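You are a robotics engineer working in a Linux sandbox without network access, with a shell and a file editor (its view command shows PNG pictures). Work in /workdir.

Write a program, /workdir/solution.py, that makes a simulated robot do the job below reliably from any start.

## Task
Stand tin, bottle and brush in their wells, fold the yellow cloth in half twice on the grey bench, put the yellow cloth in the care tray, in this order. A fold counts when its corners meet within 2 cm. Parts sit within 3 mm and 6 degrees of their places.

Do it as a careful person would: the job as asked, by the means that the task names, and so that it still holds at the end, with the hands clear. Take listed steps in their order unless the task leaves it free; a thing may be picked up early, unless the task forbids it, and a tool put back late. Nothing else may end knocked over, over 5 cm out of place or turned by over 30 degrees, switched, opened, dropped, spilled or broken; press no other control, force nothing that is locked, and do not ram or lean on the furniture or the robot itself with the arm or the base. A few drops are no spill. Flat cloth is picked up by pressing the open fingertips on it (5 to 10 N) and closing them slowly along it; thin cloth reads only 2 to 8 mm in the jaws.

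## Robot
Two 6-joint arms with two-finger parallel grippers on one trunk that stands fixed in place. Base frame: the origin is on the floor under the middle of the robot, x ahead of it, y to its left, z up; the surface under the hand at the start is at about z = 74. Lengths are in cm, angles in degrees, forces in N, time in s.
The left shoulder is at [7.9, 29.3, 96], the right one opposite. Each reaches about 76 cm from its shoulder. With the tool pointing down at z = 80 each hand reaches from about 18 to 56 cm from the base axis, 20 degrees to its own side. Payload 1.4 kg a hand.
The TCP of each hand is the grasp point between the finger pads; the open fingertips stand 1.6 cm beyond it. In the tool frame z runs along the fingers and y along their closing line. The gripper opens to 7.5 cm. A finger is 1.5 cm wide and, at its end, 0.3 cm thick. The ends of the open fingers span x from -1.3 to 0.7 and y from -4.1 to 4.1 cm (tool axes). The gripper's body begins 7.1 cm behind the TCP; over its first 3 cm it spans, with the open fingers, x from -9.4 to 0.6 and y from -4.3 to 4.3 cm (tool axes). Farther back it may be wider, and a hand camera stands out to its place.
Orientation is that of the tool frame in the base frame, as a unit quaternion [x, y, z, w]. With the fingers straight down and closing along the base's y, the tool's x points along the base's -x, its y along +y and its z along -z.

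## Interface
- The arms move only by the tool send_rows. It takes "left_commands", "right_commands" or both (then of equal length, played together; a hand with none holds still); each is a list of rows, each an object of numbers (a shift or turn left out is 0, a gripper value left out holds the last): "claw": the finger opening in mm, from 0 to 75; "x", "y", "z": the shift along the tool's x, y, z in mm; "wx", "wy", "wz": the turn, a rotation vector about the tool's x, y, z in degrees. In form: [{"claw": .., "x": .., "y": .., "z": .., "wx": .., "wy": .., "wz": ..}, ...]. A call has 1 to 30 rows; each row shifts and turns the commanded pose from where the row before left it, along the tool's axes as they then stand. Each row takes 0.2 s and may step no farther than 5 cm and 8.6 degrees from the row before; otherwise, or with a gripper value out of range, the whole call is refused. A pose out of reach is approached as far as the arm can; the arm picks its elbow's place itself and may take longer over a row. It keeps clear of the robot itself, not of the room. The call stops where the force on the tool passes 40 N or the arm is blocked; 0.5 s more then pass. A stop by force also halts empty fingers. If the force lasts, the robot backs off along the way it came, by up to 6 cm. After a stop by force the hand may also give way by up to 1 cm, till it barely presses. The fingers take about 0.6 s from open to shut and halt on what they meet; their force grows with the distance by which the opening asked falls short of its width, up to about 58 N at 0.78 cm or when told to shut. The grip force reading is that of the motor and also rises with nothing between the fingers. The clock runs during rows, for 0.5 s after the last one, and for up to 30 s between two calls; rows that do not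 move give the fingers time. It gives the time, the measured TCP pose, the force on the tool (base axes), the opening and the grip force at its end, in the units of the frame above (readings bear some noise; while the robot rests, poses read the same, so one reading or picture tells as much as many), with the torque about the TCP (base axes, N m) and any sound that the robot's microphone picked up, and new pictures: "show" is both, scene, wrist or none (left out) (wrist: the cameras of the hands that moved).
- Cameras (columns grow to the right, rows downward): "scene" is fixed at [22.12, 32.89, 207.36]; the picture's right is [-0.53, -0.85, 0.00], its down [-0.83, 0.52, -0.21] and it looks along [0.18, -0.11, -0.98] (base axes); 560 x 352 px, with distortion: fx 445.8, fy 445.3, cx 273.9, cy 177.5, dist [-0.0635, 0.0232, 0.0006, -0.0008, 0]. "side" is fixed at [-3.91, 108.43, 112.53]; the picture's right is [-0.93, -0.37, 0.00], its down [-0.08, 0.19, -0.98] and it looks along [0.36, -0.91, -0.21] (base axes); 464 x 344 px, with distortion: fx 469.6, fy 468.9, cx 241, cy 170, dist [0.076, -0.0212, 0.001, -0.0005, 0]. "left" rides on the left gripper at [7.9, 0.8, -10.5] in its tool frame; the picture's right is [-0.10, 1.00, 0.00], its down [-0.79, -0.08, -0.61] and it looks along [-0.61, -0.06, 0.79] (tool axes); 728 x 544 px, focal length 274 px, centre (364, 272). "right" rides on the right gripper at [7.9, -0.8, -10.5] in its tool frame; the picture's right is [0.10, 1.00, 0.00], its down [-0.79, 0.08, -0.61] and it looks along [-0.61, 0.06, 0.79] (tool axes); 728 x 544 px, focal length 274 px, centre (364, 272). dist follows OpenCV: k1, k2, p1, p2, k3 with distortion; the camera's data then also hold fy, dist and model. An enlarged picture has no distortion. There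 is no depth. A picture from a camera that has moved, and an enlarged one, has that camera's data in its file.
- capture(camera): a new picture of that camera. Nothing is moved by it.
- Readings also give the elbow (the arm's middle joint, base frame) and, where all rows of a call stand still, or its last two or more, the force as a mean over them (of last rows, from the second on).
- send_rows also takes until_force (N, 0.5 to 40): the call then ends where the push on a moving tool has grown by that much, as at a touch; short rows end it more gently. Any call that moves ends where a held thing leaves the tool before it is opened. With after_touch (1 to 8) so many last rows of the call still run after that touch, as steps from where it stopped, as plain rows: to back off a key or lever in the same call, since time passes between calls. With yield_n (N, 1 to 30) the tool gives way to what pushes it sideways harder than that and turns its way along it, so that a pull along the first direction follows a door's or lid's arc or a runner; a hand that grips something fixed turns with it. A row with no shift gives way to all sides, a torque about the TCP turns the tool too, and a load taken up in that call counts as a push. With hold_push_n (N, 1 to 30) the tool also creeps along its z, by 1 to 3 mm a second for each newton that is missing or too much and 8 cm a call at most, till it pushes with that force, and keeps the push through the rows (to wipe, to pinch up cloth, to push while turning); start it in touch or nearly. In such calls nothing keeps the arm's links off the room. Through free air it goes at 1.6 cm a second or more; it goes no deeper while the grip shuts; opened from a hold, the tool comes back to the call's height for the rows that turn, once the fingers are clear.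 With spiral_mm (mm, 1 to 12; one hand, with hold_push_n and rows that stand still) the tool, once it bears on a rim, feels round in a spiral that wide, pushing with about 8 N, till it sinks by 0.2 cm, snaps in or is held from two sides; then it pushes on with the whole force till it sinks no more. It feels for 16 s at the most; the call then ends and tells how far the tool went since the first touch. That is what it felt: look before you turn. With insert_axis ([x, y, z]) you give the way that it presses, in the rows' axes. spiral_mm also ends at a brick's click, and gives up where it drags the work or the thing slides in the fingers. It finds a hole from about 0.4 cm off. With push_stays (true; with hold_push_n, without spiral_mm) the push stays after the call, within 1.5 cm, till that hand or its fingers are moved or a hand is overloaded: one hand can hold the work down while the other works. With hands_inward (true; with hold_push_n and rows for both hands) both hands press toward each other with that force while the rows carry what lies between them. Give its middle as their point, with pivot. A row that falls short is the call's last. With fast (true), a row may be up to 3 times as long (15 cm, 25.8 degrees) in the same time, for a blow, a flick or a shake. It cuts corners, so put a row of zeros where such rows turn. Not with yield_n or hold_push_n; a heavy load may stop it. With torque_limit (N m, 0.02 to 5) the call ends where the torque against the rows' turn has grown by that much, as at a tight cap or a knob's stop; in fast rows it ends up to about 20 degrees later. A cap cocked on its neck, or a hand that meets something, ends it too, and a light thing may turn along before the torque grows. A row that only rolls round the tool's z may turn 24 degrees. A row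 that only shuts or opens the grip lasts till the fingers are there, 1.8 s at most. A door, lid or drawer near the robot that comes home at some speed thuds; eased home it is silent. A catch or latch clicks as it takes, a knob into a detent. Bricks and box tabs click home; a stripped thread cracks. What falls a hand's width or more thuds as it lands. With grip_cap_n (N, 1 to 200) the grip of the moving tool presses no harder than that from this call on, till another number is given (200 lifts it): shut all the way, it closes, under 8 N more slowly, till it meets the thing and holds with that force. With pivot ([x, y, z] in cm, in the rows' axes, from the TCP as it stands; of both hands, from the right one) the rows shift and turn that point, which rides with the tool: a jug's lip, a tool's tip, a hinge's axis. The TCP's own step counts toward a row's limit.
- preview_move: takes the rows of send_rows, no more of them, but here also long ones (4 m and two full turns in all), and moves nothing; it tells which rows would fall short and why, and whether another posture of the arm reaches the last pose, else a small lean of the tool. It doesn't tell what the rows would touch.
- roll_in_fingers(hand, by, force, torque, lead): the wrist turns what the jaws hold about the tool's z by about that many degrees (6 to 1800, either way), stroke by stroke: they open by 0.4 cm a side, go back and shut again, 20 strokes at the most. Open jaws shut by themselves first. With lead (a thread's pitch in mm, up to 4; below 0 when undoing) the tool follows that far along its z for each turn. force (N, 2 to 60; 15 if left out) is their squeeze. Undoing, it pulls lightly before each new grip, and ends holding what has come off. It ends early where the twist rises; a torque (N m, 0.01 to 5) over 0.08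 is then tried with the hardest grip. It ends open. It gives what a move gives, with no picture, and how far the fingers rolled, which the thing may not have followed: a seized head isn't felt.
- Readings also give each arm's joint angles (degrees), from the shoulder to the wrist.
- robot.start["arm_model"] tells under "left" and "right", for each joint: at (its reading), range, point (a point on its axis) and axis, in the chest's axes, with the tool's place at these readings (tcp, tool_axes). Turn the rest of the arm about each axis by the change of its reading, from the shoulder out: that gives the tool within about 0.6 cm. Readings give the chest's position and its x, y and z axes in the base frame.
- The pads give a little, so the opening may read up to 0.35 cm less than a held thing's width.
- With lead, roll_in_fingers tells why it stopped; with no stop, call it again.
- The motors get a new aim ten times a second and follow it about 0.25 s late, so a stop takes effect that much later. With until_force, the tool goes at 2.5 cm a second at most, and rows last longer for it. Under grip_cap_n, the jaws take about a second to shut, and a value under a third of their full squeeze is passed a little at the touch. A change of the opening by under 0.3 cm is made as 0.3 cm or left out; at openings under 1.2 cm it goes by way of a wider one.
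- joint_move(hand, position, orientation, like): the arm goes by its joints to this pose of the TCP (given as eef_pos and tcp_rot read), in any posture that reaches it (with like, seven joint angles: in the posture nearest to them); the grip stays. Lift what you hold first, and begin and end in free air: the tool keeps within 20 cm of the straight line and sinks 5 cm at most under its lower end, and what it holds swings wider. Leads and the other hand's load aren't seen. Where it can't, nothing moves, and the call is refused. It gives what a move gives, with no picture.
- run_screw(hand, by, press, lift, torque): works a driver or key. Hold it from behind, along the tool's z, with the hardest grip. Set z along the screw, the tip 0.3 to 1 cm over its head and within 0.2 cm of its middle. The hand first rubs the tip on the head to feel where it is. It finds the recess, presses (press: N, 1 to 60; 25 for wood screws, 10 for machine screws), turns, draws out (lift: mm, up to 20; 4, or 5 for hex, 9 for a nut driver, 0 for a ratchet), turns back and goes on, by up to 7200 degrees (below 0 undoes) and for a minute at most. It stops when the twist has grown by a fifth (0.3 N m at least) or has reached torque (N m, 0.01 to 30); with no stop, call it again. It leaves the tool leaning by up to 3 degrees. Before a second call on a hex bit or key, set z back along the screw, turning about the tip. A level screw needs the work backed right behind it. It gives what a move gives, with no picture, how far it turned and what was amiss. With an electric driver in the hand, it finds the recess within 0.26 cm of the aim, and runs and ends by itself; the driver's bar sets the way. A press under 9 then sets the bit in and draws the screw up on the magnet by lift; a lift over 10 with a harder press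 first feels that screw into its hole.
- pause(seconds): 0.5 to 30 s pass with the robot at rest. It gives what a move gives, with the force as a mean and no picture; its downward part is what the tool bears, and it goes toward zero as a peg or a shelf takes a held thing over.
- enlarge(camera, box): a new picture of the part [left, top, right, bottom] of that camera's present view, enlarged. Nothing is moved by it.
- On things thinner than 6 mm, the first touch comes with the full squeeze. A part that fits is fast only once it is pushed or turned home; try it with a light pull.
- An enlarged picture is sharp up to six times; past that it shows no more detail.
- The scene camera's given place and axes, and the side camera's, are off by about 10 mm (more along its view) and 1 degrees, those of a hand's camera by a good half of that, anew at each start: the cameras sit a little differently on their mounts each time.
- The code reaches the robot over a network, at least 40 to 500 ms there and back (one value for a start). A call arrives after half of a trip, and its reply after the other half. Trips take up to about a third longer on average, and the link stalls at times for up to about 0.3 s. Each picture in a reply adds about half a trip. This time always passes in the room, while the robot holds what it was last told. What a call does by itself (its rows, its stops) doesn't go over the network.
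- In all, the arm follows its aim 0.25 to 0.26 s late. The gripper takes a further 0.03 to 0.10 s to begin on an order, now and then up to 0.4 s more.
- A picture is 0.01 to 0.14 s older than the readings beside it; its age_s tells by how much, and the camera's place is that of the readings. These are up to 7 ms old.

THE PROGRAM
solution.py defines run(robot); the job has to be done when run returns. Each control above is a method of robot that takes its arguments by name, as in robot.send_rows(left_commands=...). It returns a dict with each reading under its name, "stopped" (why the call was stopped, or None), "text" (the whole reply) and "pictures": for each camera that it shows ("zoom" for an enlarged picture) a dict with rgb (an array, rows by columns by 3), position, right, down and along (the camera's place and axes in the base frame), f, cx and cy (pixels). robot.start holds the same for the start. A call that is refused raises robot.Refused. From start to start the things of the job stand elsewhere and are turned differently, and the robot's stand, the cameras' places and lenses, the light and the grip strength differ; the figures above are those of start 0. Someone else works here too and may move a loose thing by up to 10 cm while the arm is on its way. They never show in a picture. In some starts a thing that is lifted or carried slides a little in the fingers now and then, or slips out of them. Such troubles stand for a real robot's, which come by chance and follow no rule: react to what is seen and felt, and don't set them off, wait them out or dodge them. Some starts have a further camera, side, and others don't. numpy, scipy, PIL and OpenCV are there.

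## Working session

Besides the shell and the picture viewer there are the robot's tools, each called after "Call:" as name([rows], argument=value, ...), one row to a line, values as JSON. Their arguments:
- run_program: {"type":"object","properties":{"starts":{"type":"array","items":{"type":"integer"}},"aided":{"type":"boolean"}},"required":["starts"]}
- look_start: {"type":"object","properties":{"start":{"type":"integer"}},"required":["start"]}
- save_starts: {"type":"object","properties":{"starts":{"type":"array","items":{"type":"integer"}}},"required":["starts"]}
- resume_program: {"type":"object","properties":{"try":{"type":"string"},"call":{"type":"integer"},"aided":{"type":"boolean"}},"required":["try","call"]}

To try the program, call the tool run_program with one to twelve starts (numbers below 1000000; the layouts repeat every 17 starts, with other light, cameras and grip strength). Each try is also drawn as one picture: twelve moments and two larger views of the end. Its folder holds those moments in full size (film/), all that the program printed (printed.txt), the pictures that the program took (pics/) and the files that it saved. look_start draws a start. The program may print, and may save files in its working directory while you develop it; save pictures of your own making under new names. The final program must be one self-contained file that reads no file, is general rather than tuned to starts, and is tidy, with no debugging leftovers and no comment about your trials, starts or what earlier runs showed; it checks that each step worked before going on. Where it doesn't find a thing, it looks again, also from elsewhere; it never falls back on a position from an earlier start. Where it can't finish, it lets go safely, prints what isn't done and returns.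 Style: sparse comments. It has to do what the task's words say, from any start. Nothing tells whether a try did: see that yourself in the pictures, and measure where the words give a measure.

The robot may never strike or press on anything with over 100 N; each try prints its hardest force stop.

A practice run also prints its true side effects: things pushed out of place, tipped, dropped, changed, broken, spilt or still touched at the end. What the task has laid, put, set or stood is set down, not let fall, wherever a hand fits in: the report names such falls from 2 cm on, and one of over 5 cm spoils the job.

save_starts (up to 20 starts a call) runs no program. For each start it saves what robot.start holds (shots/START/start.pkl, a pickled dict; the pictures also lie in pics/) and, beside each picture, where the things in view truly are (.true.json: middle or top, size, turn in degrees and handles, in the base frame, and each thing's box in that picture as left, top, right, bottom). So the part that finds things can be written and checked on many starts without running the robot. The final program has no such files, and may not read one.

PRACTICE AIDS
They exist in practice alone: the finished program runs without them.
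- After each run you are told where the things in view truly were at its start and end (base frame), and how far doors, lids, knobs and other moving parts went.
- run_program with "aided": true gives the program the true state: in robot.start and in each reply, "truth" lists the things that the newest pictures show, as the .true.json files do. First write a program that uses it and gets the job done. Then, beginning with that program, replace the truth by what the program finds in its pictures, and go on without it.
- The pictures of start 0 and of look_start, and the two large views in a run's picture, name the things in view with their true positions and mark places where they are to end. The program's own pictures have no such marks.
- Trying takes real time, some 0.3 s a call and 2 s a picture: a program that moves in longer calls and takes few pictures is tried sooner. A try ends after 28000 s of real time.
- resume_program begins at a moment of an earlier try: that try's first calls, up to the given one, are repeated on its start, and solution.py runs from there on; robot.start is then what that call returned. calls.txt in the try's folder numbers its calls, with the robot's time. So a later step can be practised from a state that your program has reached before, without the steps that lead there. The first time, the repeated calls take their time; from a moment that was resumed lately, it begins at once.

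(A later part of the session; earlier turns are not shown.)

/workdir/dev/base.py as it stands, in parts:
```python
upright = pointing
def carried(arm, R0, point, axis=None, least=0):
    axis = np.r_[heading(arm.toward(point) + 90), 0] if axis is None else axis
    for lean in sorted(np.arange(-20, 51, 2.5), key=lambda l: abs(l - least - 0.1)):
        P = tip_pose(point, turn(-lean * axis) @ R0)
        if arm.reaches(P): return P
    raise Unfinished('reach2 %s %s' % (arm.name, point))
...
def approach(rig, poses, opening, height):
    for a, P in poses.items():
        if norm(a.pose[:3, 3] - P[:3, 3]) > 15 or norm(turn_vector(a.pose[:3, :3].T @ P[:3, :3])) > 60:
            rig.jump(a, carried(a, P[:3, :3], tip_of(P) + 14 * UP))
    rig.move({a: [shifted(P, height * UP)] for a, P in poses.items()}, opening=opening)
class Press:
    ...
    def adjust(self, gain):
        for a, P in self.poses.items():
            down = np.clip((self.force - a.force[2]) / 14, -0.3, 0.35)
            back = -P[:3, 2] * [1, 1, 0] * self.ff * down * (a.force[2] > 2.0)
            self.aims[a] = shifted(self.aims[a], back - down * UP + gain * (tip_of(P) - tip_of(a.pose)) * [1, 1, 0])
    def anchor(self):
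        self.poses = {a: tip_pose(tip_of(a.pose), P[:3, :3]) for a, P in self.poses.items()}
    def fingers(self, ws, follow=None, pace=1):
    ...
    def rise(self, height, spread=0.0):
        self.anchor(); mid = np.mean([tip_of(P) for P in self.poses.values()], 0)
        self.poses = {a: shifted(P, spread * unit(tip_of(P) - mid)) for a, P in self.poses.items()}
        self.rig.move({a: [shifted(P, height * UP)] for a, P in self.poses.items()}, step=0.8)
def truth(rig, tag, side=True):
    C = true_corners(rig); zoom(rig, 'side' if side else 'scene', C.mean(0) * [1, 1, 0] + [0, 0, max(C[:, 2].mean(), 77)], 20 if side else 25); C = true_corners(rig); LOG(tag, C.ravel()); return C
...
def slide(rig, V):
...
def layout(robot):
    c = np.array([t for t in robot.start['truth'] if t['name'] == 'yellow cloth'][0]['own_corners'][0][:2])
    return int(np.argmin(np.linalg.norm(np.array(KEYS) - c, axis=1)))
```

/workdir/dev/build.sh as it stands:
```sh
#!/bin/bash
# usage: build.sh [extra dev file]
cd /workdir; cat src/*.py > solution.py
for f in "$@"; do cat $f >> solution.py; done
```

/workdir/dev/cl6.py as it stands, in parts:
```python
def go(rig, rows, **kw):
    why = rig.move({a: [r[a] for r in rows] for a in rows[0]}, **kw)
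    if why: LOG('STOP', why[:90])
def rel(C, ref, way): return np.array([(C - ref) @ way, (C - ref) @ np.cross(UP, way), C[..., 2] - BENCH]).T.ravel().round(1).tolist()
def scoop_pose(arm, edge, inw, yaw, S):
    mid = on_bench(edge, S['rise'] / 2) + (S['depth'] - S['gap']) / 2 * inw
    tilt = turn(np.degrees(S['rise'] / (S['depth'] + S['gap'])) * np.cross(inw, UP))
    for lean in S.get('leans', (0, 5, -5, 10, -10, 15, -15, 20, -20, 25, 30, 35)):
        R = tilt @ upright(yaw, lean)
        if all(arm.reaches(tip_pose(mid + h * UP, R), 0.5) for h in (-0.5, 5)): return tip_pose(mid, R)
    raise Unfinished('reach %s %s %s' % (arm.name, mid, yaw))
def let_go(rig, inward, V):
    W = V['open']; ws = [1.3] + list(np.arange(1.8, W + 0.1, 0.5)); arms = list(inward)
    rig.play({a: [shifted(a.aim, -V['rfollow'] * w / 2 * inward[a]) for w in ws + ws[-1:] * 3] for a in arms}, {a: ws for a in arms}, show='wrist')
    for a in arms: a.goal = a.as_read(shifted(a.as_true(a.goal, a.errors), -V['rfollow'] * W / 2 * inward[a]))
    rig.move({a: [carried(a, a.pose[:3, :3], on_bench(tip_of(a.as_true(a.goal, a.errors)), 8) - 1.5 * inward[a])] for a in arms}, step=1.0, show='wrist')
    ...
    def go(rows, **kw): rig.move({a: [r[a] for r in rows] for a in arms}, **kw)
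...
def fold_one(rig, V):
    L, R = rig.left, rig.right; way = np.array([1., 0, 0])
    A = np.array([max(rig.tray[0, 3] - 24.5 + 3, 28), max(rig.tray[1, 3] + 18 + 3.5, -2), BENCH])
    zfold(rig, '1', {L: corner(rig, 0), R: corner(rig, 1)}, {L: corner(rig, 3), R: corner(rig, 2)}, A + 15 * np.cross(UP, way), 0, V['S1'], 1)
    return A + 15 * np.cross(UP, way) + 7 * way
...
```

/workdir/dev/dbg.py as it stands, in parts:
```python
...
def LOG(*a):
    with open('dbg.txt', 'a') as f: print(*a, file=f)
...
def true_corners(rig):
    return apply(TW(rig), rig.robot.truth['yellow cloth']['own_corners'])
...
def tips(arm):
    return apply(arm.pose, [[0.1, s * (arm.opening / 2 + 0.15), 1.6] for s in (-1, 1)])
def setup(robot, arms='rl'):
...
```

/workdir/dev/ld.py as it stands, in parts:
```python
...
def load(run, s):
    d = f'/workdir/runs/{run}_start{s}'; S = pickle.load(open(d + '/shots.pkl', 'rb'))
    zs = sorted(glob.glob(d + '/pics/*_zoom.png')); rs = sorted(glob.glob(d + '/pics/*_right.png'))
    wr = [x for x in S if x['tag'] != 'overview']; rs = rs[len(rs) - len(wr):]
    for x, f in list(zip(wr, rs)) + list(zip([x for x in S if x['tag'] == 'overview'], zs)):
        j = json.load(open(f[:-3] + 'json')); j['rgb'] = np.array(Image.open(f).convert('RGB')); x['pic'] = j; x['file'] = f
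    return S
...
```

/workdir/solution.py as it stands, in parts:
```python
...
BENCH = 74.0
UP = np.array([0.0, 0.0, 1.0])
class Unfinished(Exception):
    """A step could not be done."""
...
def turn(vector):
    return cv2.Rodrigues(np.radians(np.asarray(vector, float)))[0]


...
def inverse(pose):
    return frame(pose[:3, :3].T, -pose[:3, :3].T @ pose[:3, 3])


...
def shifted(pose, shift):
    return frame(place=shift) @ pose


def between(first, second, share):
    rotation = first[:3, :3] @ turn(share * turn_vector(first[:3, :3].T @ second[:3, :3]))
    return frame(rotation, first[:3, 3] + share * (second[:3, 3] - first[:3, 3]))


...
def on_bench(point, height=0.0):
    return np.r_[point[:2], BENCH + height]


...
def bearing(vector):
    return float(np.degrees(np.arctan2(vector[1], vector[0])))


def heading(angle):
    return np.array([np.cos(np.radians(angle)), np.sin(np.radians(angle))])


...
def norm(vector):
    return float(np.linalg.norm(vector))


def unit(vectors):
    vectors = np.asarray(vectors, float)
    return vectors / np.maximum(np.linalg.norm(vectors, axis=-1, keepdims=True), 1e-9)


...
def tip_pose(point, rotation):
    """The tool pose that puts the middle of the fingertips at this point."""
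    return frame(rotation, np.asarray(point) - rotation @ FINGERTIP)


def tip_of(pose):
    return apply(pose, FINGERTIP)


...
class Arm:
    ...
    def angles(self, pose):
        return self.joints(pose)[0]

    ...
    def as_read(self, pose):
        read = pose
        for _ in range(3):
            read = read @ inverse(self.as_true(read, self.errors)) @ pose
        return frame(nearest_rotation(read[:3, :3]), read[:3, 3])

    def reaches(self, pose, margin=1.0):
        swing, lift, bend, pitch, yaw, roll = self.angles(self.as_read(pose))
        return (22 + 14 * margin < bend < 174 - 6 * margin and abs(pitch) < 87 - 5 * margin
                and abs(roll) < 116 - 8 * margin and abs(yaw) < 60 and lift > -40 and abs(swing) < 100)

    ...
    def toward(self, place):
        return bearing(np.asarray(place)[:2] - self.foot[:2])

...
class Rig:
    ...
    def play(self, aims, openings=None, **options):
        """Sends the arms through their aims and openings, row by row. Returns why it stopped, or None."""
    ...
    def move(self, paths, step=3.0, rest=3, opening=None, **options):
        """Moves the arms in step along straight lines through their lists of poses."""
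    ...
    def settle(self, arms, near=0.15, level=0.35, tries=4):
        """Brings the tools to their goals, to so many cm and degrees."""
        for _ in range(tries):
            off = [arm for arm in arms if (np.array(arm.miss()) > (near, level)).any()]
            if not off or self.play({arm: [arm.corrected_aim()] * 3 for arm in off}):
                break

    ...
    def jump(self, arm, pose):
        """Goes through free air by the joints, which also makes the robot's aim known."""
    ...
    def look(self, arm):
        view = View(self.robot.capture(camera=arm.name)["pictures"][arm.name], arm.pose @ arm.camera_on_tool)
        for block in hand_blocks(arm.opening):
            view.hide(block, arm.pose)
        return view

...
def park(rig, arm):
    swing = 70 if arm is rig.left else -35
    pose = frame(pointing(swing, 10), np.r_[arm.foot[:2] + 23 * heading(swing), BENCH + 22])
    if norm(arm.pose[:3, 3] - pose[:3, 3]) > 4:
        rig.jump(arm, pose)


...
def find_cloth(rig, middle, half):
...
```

```bash
cd /workdir && cat > dev/cl7.py <<'E'
def glide(rig, start, end, spin, force=4):
    arms = list(start)
    R0 = {a: upright(a.toward((start[a] + end[a]) / 2) - spin / 2, 5) for a in arms}
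    def pose(a, s):
        mid = (1 - s) * sum(start.values()) / 2 + s * sum(end.values()) / 2
        return mid + turn([0, 0, s * spin]) @ (start[a] - sum(start.values()) / 2)
    lean = {}
    for a in arms:
        for l in range(0, 45, 5):
            lean[a] = [tip_pose(pose(a, s), turn(-l * np.r_[heading(a.toward(pose(a, s)) + 90), 0]) @ turn([0, 0, s * spin]) @ R0[a]) for s in np.linspace(0, 1, 6)]
            if all(a.reaches(P) for P in lean[a]): break
    approach(rig, {a: lean[a][0] for a in arms}, 0, 4); p = Press(rig, {a: lean[a][0] for a in arms}, force)
    for k in list(range(1, 6)) + [5]:
        p.adjust(0.5); aims = {}
        for a in arms:
            aims[a] = [between(p.poses[a], lean[a][k], s) @ inverse(p.poses[a]) @ p.aims[a] for s in (0.2, 0.4, 0.6, 0.8, 1, 1)]
            p.aims[a], p.poses[a] = aims[a][-1], lean[a][k]
        rig.play(aims)
    LOG('glide end', [tip_of(a.pose) - pose(a, 1) for a in arms], [a.force for a in arms])
    p.rise(7)
def turn_strip(rig, direction):
    L, R = rig.left, rig.right; C = true_corners(rig)[rig.o]; l, r = on_bench(C[[0, 3]].mean(0)), on_bench(C[[1, 2]].mean(0))
    u = unit(l - r); v = np.cross(u, UP); start = {L: l - 4 * u + 6 * v, R: r + 4 * u + 6 * v}
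    u2 = np.r_[heading(direction), 0]; v2 = np.cross(u2, UP)
    r2 = np.array([max(rig.tray[0, 3] - 24.5 + 2, 26), max(rig.tray[1, 3] + 18 + 3, -4) + 15 * u2[0], BENCH])
    end = {R: r2 + 4 * u2 + 6 * v2}; end[L] = end[R] + norm(start[L] - start[R]) * u2
    glide(rig, start, end, direction - bearing(u)); C2 = truth(rig, 'turned', False)[rig.o]
    u3 = unit(on_bench(C2[[0, 3]].mean(0)) - on_bench(C2[[1, 2]].mean(0)))
    LOG('TURNED', '%.0f' % bearing(u3), 'before', rel(C[[0, 1]] - C[[3, 2]] + BENCH * UP, 0, u), 'after', rel(C2[[0, 1]] - C2[[3, 2]] + BENCH * UP, 0, u3))
    return r2 + 15 * u2 + 7 * v2
class Rest(Press):
    def __init__(self, rig, poses, force):
        self.rig, self.poses, self.force, self.ff = rig, dict(poses), force, 1.6
        self.aims = {a: a.aim for a in poses}
        for _ in range(7):
            if all(abs(force - a.force[2]) < 1.3 for a in poses): break
            self.adjust(0.0); rig.play({a: [self.aims[a]] * 3 for a in poses})
def fold_two(rig, S, middle):
    L, R = arms = rig.left, rig.right; K = find_cloth(rig, middle, 24); C = true_corners(rig)[rig.o]
    HELD, FREE = [1, 2], [0, 3]; T = lambda idx: true_corners(rig)[rig.o][idx]
    o = on_bench(C[HELD].mean(0)); inw = unit(on_bench(C[FREE].mean(0)) - o); across = np.cross(UP, inw); width = np.sort((o - K) @ across)[2:].mean(); LOG('strip width', width)
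    o = o + inw * (((C[HELD] - o) @ inw).max()) + across * ((C[HELD] - o) @ across).min()
    c = {L: o - S['inset'] * across, R: o - (min(width, 15.3) - S['insetR']) * across}
    poses = {a: scoop_pose(a, c[a], inw, bearing(inw) - a.side * 90, S) for a in arms}
    for a, P in poses.items(): rig.jump(a, carried(a, P[:3, :3], tip_of(P) + 12 * UP + 7 * a.side * across))
    go(rig, [{a: shifted(P, 4 * UP) for a, P in poses.items()}], opening=S['depth'] + S['gap'], show='wrist')
    p = Press(rig, poses, S['force'])
    for a in arms:
        t = tips(a); t = t[np.argsort(t @ inw)]; LOG('tips down', a.name, 'lean %.0f' % np.degrees(np.arccos(-poses[a][2, 2])), ((t - c[a]) @ inw).round(2), t[:, 2], a.force)
    p.anchor(); p.shut(S['pace'], {a: S['follow'] * 0.175 * inw for a in arms}); truth(rig, 'shut')
    shut = rel(T(HELD), tip_of(L.pose), inw); side = (T(HELD).mean(0) - tip_of(L.pose)) @ across; hem = (tip_of(L.pose) - T(HELD).mean(0)) @ inw
    p.rise(5, 0.1); truth(rig, 'lift')
    LOG('TAKE2', 'w', L.opening, R.opening, 'shut', shut, 'lift', rel(T(HELD), tip_of(L.pose), inw))
    if min(L.opening, R.opening) < 0.09 or T(HELD)[:, 2].min() < BENCH + 0.8: raise Unfinished('no grip')
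    line = tip_of(p.poses[L]) - tip_of(p.poses[R]); span = norm(line[:2]); way = np.r_[heading(S['dir']), 0]; across = np.cross(UP, way)
    near = np.array([max(rig.tray[0, 3] - 24.5 + 4, 28), max(rig.tray[1, 3] + 18 + 4, -3) + 7.5, BENCH])
    spin = turn([0, 0, S['dir'] + 90 - bearing(line)]); R0 = {a: spin @ p.poses[a][:3, :3] for a in arms}
    start = {a: near + a.side * span / 2 * across for a in arms}; n = 30.3 - S['depth'] + 0.7
    at = lambda base, k, h: {a: carried(a, R0[a], base[a] + k * way + h * UP) for a in arms}
    go(rig, [{a: carried(a, P[:3, :3], on_bench(tip_of(P), 14) + 5 * inw) for a, P in p.poses.items()}, at(start, 5, n), at(start, -3, n + 2.5)], step=1.5, rest=6)
    truth(rig, 'hang'); LOG('HANG2', rel(T(FREE), tip_of(L.pose), way))
    go(rig, [at(start, -1, n - 0.2), at(start, 3.5, n - 3), at(start, S['drag'], n - S['drag'] + 4.0)], step=1.2, show='wrist')
    truth(rig, 'half'); F0 = T(FREE); F = on_bench(F0.mean(0)); LOG('HALF2', rel(F0, tip_of(L.pose), way))
    reach = hem if S['release'] == 'pinned' else S['depth'] - 0.7
    end = {L: F - side * across + reach * way}; end[R] = end[L] - span * across
    if S['release'] == 'pinned':
        go(rig, [at(end, 7, 8.5), at(end, 0, 5), at(end, -S['over'], 3.6), at(end, -S['over'], 2.6)], step=1.0)
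        go(rig, [at(end, 0, 1.3)], step=0.6); rig.settle(arms, 0.15, 1.0, 2)
        p = Rest(rig, at(end, 0, 0.8), S['pin']); truth(rig, 'down'); LOG('DOWN2', 'held', rel(T(HELD), F, way), 'free', rel(T(FREE), F, way), 'tip', rel(tip_of(L.pose), F, way))
        p.anchor(); p.fingers([0.5, 1.3], 0.3 * way); p.fingers(list(np.arange(1.65, S['depth'] + S['gap'] + 0.2, 0.35)), 0.175 * way)
        truth(rig, 'open'); LOG('OPEN2', 'held', rel(T(HELD), F, way), 'free', rel(T(FREE), F, way))
        p.rise(6); rig.look(L)
    else:
        go(rig, [at(end, 6, 8.5), at(end, 1.5, 5), at(end, -0.8, 4), at(end, 0, S['h'])], step=1.0); rig.settle(arms, 0.15, 1.0, 2)
        truth(rig, 'down'); LOG('DOWN2', 'held', rel(T(HELD), F, way), 'free', rel(T(FREE), F, way), 'tip', rel(tip_of(L.pose), F, way))
        let_go(rig, {a: way for a in arms}, dict(open=6.5, rfollow=1))
    for a in arms: rig.move({a: [carried(a, a.pose[:3, :3], on_bench(tip_of(a.pose), 10) + 5 * a.side * across)]}); park(rig, a)
    C = truth(rig, 'fold2', False)
    LOG('GAPS2', 'held', rel(T(HELD), F, way), 'free', rel(T(FREE), F, way), 'max %.1f' % max(norm(a - b) for a in C for b in C))
E
cat > dev/x14.py <<'E'
@guarded
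def run(robot):
    k = layout(robot); rig = setup(robot)
    S1 = dict(kind='end', depth=3.7, gap=0.7, rise=0.12, follow=1, inset=(2.0, 2.6)[k % 2], force=7, pace=1, hem=(3.0, 1.9), h=1.8, open=4.0, rfollow=1, leans=(10, 15, 20, 25, 30, 35))
    depth, gap = [(6.3, -0.8), (7.9, -0.8), (7.9, -1.6)][k % 3]
    S2 = dict(depth=depth, gap=gap, rise=0, follow=1, inset=2.0, insetR=2.5, force=7, pace=1, leans=(25, 30, 35), dir=10, drag=17, release=('pinned', 'free')[k // 3 == 2], over=1.5, pin=5, h=2.4)
    V = dict(S1=S1); LOG('V', k, S1['inset'], S2)
    slide(rig, V)
    fold_one(rig, V)
    fold_two(rig, S2, turn_strip(rig, 30))
E
dev/build.sh dev/dbg.py dev/base.py dev/cl6.py dev/cl7.py dev/x14.py; cat dev/sum.sh; python3 - <<'E'
import pickle,numpy as np
src=open('/workdir/solution.py').read(); G={}; exec(src,G)
st=pickle.load(open('/workdir/shots/1/start.pkl','rb'))
L,R=G['Arm']('left',st),G['Arm']('right',st); heading=G['heading']; UP=G['UP']
for tx,ty in ((42.5,-14),(42.5,-29),(57.5,-14),(57.5,-29),(47.5,-14.2),(57.5,-24),(52.5,-14.2)):
    u=np.r_[heading(30),0]; ac=np.cross(UP,u)
    o=np.array([max(tx-22.5,26),max(ty+21,-4)+15*u[0],74]); S=dict(depth=7.9,gap=-0.8,rise=0,leans=(25,30,35))
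    out=[]
    for a,c in ((L,o-2*ac),(R,o-12.8*ac)):
        try: P=G['scoop_pose'](a,c,u,30-a.side*90,S); out.append(a.angles(a.as_read(P)).round(0))
        except Exception as e: out.append(str(e))
    print(tx,ty,out)
E
```

```text
#!/bin/bash
# sum.sh run pattern [starts]
r=$1; p=$2; shift; shift
ss="$@"; [ -z "$ss" ] && ss=$(ls -d runs/${r}_start* | sed 's/.*start//' | sort -n)
for s in $ss; do echo "== $s"; grep -E "$p" runs/${r}_start$s/dbg.txt | sed -e "s/  */ /g; s/'//g" | cut -c1-170; done
42.5 -14 [array([-16.,  16., 149.,  -3., -18., -41.]), array([50., 61., 64., 46., 24., 68.])]
42.5 -29 [array([-37.,  23., 138.,  -4., -10., -21.]), array([40., 46., 94., 36., 25., 79.])]
57.5 -14 [array([-12.,  29., 126.,   8., -19., -46.]), 'reach right [45.17 11.08 74.  ] 120.0']
57.5 -29 [array([-29.,  34., 117.,   7., -13., -29.]), array([33., 62., 62., 55., 25., 86.])]
47.5 -14.2 [array([-16.,  16., 148.,  -3., -17., -41.]), array([50., 61., 65., 46., 24., 68.])]
57.5 -24 [array([-27.,  33., 119.,   7., -14., -30.]), array([34., 63., 60., 55., 25., 85.])]
52.5 -14.2 [array([-14.,  22., 139.,   2., -18., -43.]), array([46., 69., 48., 56., 24., 72.])]
```

```bash
cd /workdir && ls -la . src dev runs | head -120 && wc -l src/*.py dev/*.py
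```

```text
.:
total 16988
drwxr-xr-x   9 agent agent    4096 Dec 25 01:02 .
drwxr-xr-x  22 root  root     4096 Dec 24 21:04 ..
-rw-r--r--   1 agent agent      43 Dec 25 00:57 .gitignore
drwxr-xr-x   4 agent agent    4096 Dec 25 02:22 bak
drwxr-xr-x   2 agent agent    4096 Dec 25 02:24 dev
-rw-r--r--   1 agent agent     631 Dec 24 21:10 insp.py
-rw-r--r--   1 agent agent 2566888 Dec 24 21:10 m_left0.png
-rw-r--r--   1 agent agent 2193114 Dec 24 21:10 m_left1.png
-rw-r--r--   1 agent agent 2414773 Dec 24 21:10 m_right0.png
-rw-r--r--   1 agent agent 2143692 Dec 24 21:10 m_right1.png
-rw-r--r--   1 agent agent 2416987 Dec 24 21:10 m_scene0.png
-rw-r--r--   1 agent agent 2142696 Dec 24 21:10 m_scene1.png
drwxr-xr-x   2 agent agent    4096 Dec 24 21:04 pics
drwxr-xr-x 179 agent agent    4096 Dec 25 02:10 runs
drwxr-xr-x  19 agent agent    4096 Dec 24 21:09 shots
-rw-r--r--   1 agent agent   81886 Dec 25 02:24 solution.py
drwxr-xr-x   2 agent agent    4096 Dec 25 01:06 src
drwxr-xr-x   3 agent agent    4096 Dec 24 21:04 start0
-rw-r--r--   1 agent agent 2118044 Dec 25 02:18 t.png
-rw-r--r--   1 agent agent 1249490 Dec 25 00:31 t2.png

dev:
total 465580
drwxr-xr-x 2 agent agent      4096 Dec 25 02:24 .
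drwxr-xr-x 9 agent agent      4096 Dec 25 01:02 ..
-rw-r--r-- 1 agent agent  57030974 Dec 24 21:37 IM.pkl
-rw-r--r-- 1 agent agent      2119 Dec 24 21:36 X.pkl
-rw-r--r-- 1 agent agent      7163 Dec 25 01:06 base.py
-rwxr-xr-x 1 agent agent       133 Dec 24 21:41 build.sh
-rw-r--r-- 1 agent agent 201803824 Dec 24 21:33 cal.pkl
-rw-r--r-- 1 agent agent 201962505 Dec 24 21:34 cal2.pkl
-rw-r--r-- 1 agent agent      7521 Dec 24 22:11 cl0.py
-rw-r--r-- 1 agent agent      9749 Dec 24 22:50 cl1.py
-rw-r--r-- 1 agent agent      7398 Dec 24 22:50 cl2.py
-rw-r--r-- 1 agent agent     12128 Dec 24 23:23 cl3.py
-rw-r--r-- 1 agent agent      6803 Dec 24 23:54 cl4.py
-rw-r--r-- 1 agent agent      6979 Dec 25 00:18 cl5.py
-rw-r--r-- 1 agent agent      8423 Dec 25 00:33 cl6.py
-rw-r--r-- 1 agent agent      6430 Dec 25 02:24 cl7.py
-rw-r--r-- 1 agent agent      3027 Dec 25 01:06 dbg.py
-rw-r--r-- 1 agent agent      4929 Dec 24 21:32 fit0.py
-rw-r--r-- 1 agent agent       191 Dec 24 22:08 last.py
-rw-r--r-- 1 agent agent      1410 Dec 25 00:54 ld.py
-rw-r--r-- 1 agent agent      4525 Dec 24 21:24 lib0.py
-rw-r--r-- 1 agent agent       615 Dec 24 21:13 mont.py
-rw-r--r-- 1 agent agent  15606418 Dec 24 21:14 obs0.pkl
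-rw-r--r-- 1 agent agent      4376 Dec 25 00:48 p1.py
-rw-r--r-- 1 agent agent      2582 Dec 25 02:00 p2.py
-rw-r--r-- 1 agent agent       906 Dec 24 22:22 pick.py
-rw-r--r-- 1 agent agent      1555 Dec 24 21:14 pnp0.py
-rwxr-xr-x 1 agent agent       973 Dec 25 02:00 psum.sh
-rwxr-xr-x 1 agent agent       270 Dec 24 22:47 sum.sh
-rw-r--r-- 1 agent agent       318 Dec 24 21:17 t1.py
-rw-r--r-- 1 agent agent      1261 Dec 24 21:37 t10.py
-rw-r--r-- 1 agent agent      2642 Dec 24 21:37 t11.py
-rw-r--r-- 1 agent agent      1255 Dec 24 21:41 t12.py
-rw-r--r-- 1 agent agent       669 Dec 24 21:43 t13.py
-rw-r--r-- 1 agent agent       962 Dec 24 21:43 t14.py
-rw-r--r-- 1 agent agent       593 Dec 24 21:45 t15.py
-rw-r--r-- 1 agent agent       939 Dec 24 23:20 t16.py
-rw-r--r-- 1 agent agent       855 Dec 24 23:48 t17.py
-rw-r--r-- 1 agent agent       941 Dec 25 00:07 t18.py
-rw-r--r-- 1 agent agent       345 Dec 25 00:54 t19.py
-rw-r--r-- 1 agent agent       768 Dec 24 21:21 t2.py
-rw-r--r-- 1 agent agent      3754 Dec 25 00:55 t20.py
-rw-r--r-- 1 agent agent       716 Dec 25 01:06 t21.py
-rw-r--r-- 1 agent agent       904 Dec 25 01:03 t22.py
-rw-r--r-- 1 agent agent       817 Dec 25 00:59 t23.py
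-rw-r--r-- 1 agent agent      1198 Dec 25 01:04 t24.py
-rw-r--r-- 1 agent agent       847 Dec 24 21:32 t3.py
-rw-r--r-- 1 agent agent      1068 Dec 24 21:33 t4.py
-rw-r--r-- 1 agent agent      1688 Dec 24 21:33 t5.py
-rw-r--r-- 1 agent agent      1795 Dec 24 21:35 t6.py
-rw-r--r-- 1 agent agent       735 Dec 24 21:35 t7.py
-rw-r--r-- 1 agent agent       405 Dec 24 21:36 t8.py
-rw-r--r-- 1 agent agent      2118 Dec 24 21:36 t9.py
-rw-r--r-- 1 agent agent       804 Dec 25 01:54 v1.py
-rw-r--r-- 1 agent agent       964 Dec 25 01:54 v2.py
-rw-r--r-- 1 agent agent      2106 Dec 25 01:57 v3.py
-rw-r--r-- 1 agent agent      1048 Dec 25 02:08 v4.py
-rw-r--r-- 1 agent agent      1166 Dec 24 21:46 x1.py
-rw-r--r-- 1 agent agent       570 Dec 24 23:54 x10.py
-rw-r--r-- 1 agent agent      1860 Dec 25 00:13 x11.py
-rw-r--r-- 1 agent agent       554 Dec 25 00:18 x12.py
-rw-r--r-- 1 agent agent       494 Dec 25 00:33 x13.py
-rw-r--r-- 1 agent agent       644 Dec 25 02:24 x14.py
-rw-r--r-- 1 agent agent      1914 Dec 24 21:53 x2.py
-rw-r--r-- 1 agent agent      4011 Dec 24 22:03 x3.py
-rw-r--r-- 1 agent agent       581 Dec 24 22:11 x4.py
-rw-r--r-- 1 agent agent       730 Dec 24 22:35 x5.py
-rw-r--r-- 1 agent agent       532 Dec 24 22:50 x6.py
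-rw-r--r-- 1 agent agent      1115 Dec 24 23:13 x7.py
-rw-r--r-- 1 agent agent       437 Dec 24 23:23 x8.py
-rw-r--r-- 1 agent agent      1521 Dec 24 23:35 x9.py

runs:
total 716
drwxr-xr-x 179 agent agent 4096 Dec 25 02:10 .
drwxr-xr-x   9 agent agent 4096 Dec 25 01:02 ..
drwxr-xr-x   4 agent agent 4096 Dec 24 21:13 002_start0
drwxr-xr-x   4 agent agent 4096 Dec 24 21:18 003_start0
drwxr-xr-x   4 agent agent 4096 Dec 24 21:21 004_start0
drwxr-xr-x   4 agent agent 4096 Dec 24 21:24 005_start0
drwxr-xr-x   4 agent agent 4096 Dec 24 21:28 006_start0
drwxr-xr-x   4 agent agent 4096 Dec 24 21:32 007_start0
drwxr-xr-x   4 agent agent 4096 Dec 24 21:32 007_start11
drwxr-xr-x   4 agent agent 4096 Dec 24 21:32 007_start13
drwxr-xr-x   4 agent agent 4096 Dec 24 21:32 007_start2
drwxr-xr-x   4 agent agent 4096 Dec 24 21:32 007_start6
drwxr-xr-x   4 agent agent 4096 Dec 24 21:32 007_start9
drwxr-xr-x   4 agent agent 4096 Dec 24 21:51 008_start0
drwxr-xr-x   4 agent agent 4096 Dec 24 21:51 008_start4
drwxr-xr-x   4 agent agent 4096 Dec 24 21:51 008_start9
drwxr-xr-x   4 agent agent 4096 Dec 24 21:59 009_start0
drwxr-xr-x   4 agent agent 4096 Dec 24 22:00 009_start9
drwxr-xr-x   4 agent agent 4096 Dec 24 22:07 010_start0
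drwxr-xr-x   4 agent agent 4096 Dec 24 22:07 010_start12
drwxr-xr-x   4 agent agent 4096 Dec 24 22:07 010_start2
   101 src/a_geometry.py
   161 src/b_pictures.py
    73 src/c_tray.py
   204 src/d_arm.py
   198 src/e_rig.py
   120 src/f_parts.py
   265 src/g_handling.py
    76 src/h_cloth.py
   103 dev/base.py
   111 dev/cl0.py
   139 dev/cl1.py
   101 dev/cl2.py
   173 dev/cl3.py
    83 dev/cl4.py
    93 dev/cl5.py
   108 dev/cl6.py
    79 dev/cl7.py
    58 dev/dbg.py
    83 dev/fit0.py
     4 dev/last.py
    23 dev/ld.py
    84 dev/lib0.py
    13 dev/mont.py
    52 dev/p1.py
    42 dev/p2.py
    16 dev/pick.py
    21 dev/pnp0.py
     6 dev/t1.py
    20 dev/t10.py
    43 dev/t11.py
    21 dev/t12.py
    13 dev/t13.py
    18 dev/t14.py
    10 dev/t15.py
    16 dev/t16.py
    14 dev/t17.py
    14 dev/t18.py
     9 dev/t19.py
    12 dev/t2.py
    47 dev/t20.py
    14 dev/t21.py
    12 dev/t22.py
    10 dev/t23.py
    13 dev/t24.py
    16 dev/t3.py
    21 dev/t4.py
    26 dev/t5.py
    33 dev/t6.py
    11 dev/t7.py
     8 dev/t8.py
    37 dev/t9.py
    14 dev/v1.py
    16 dev/v2.py
    39 dev/v3.py
    20 dev/v4.py
    21 dev/x1.py
     9 dev/x10.py
    25 dev/x11.py
     8 dev/x12.py
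     8 dev/x13.py
    10 dev/x14.py
    30 dev/x2.py
    62 dev/x3.py
    12 dev/x4.py
    14 dev/x5.py
    12 dev/x6.py
    20 dev/x7.py
    10 dev/x8.py
    18 dev/x9.py
  3376 total
```

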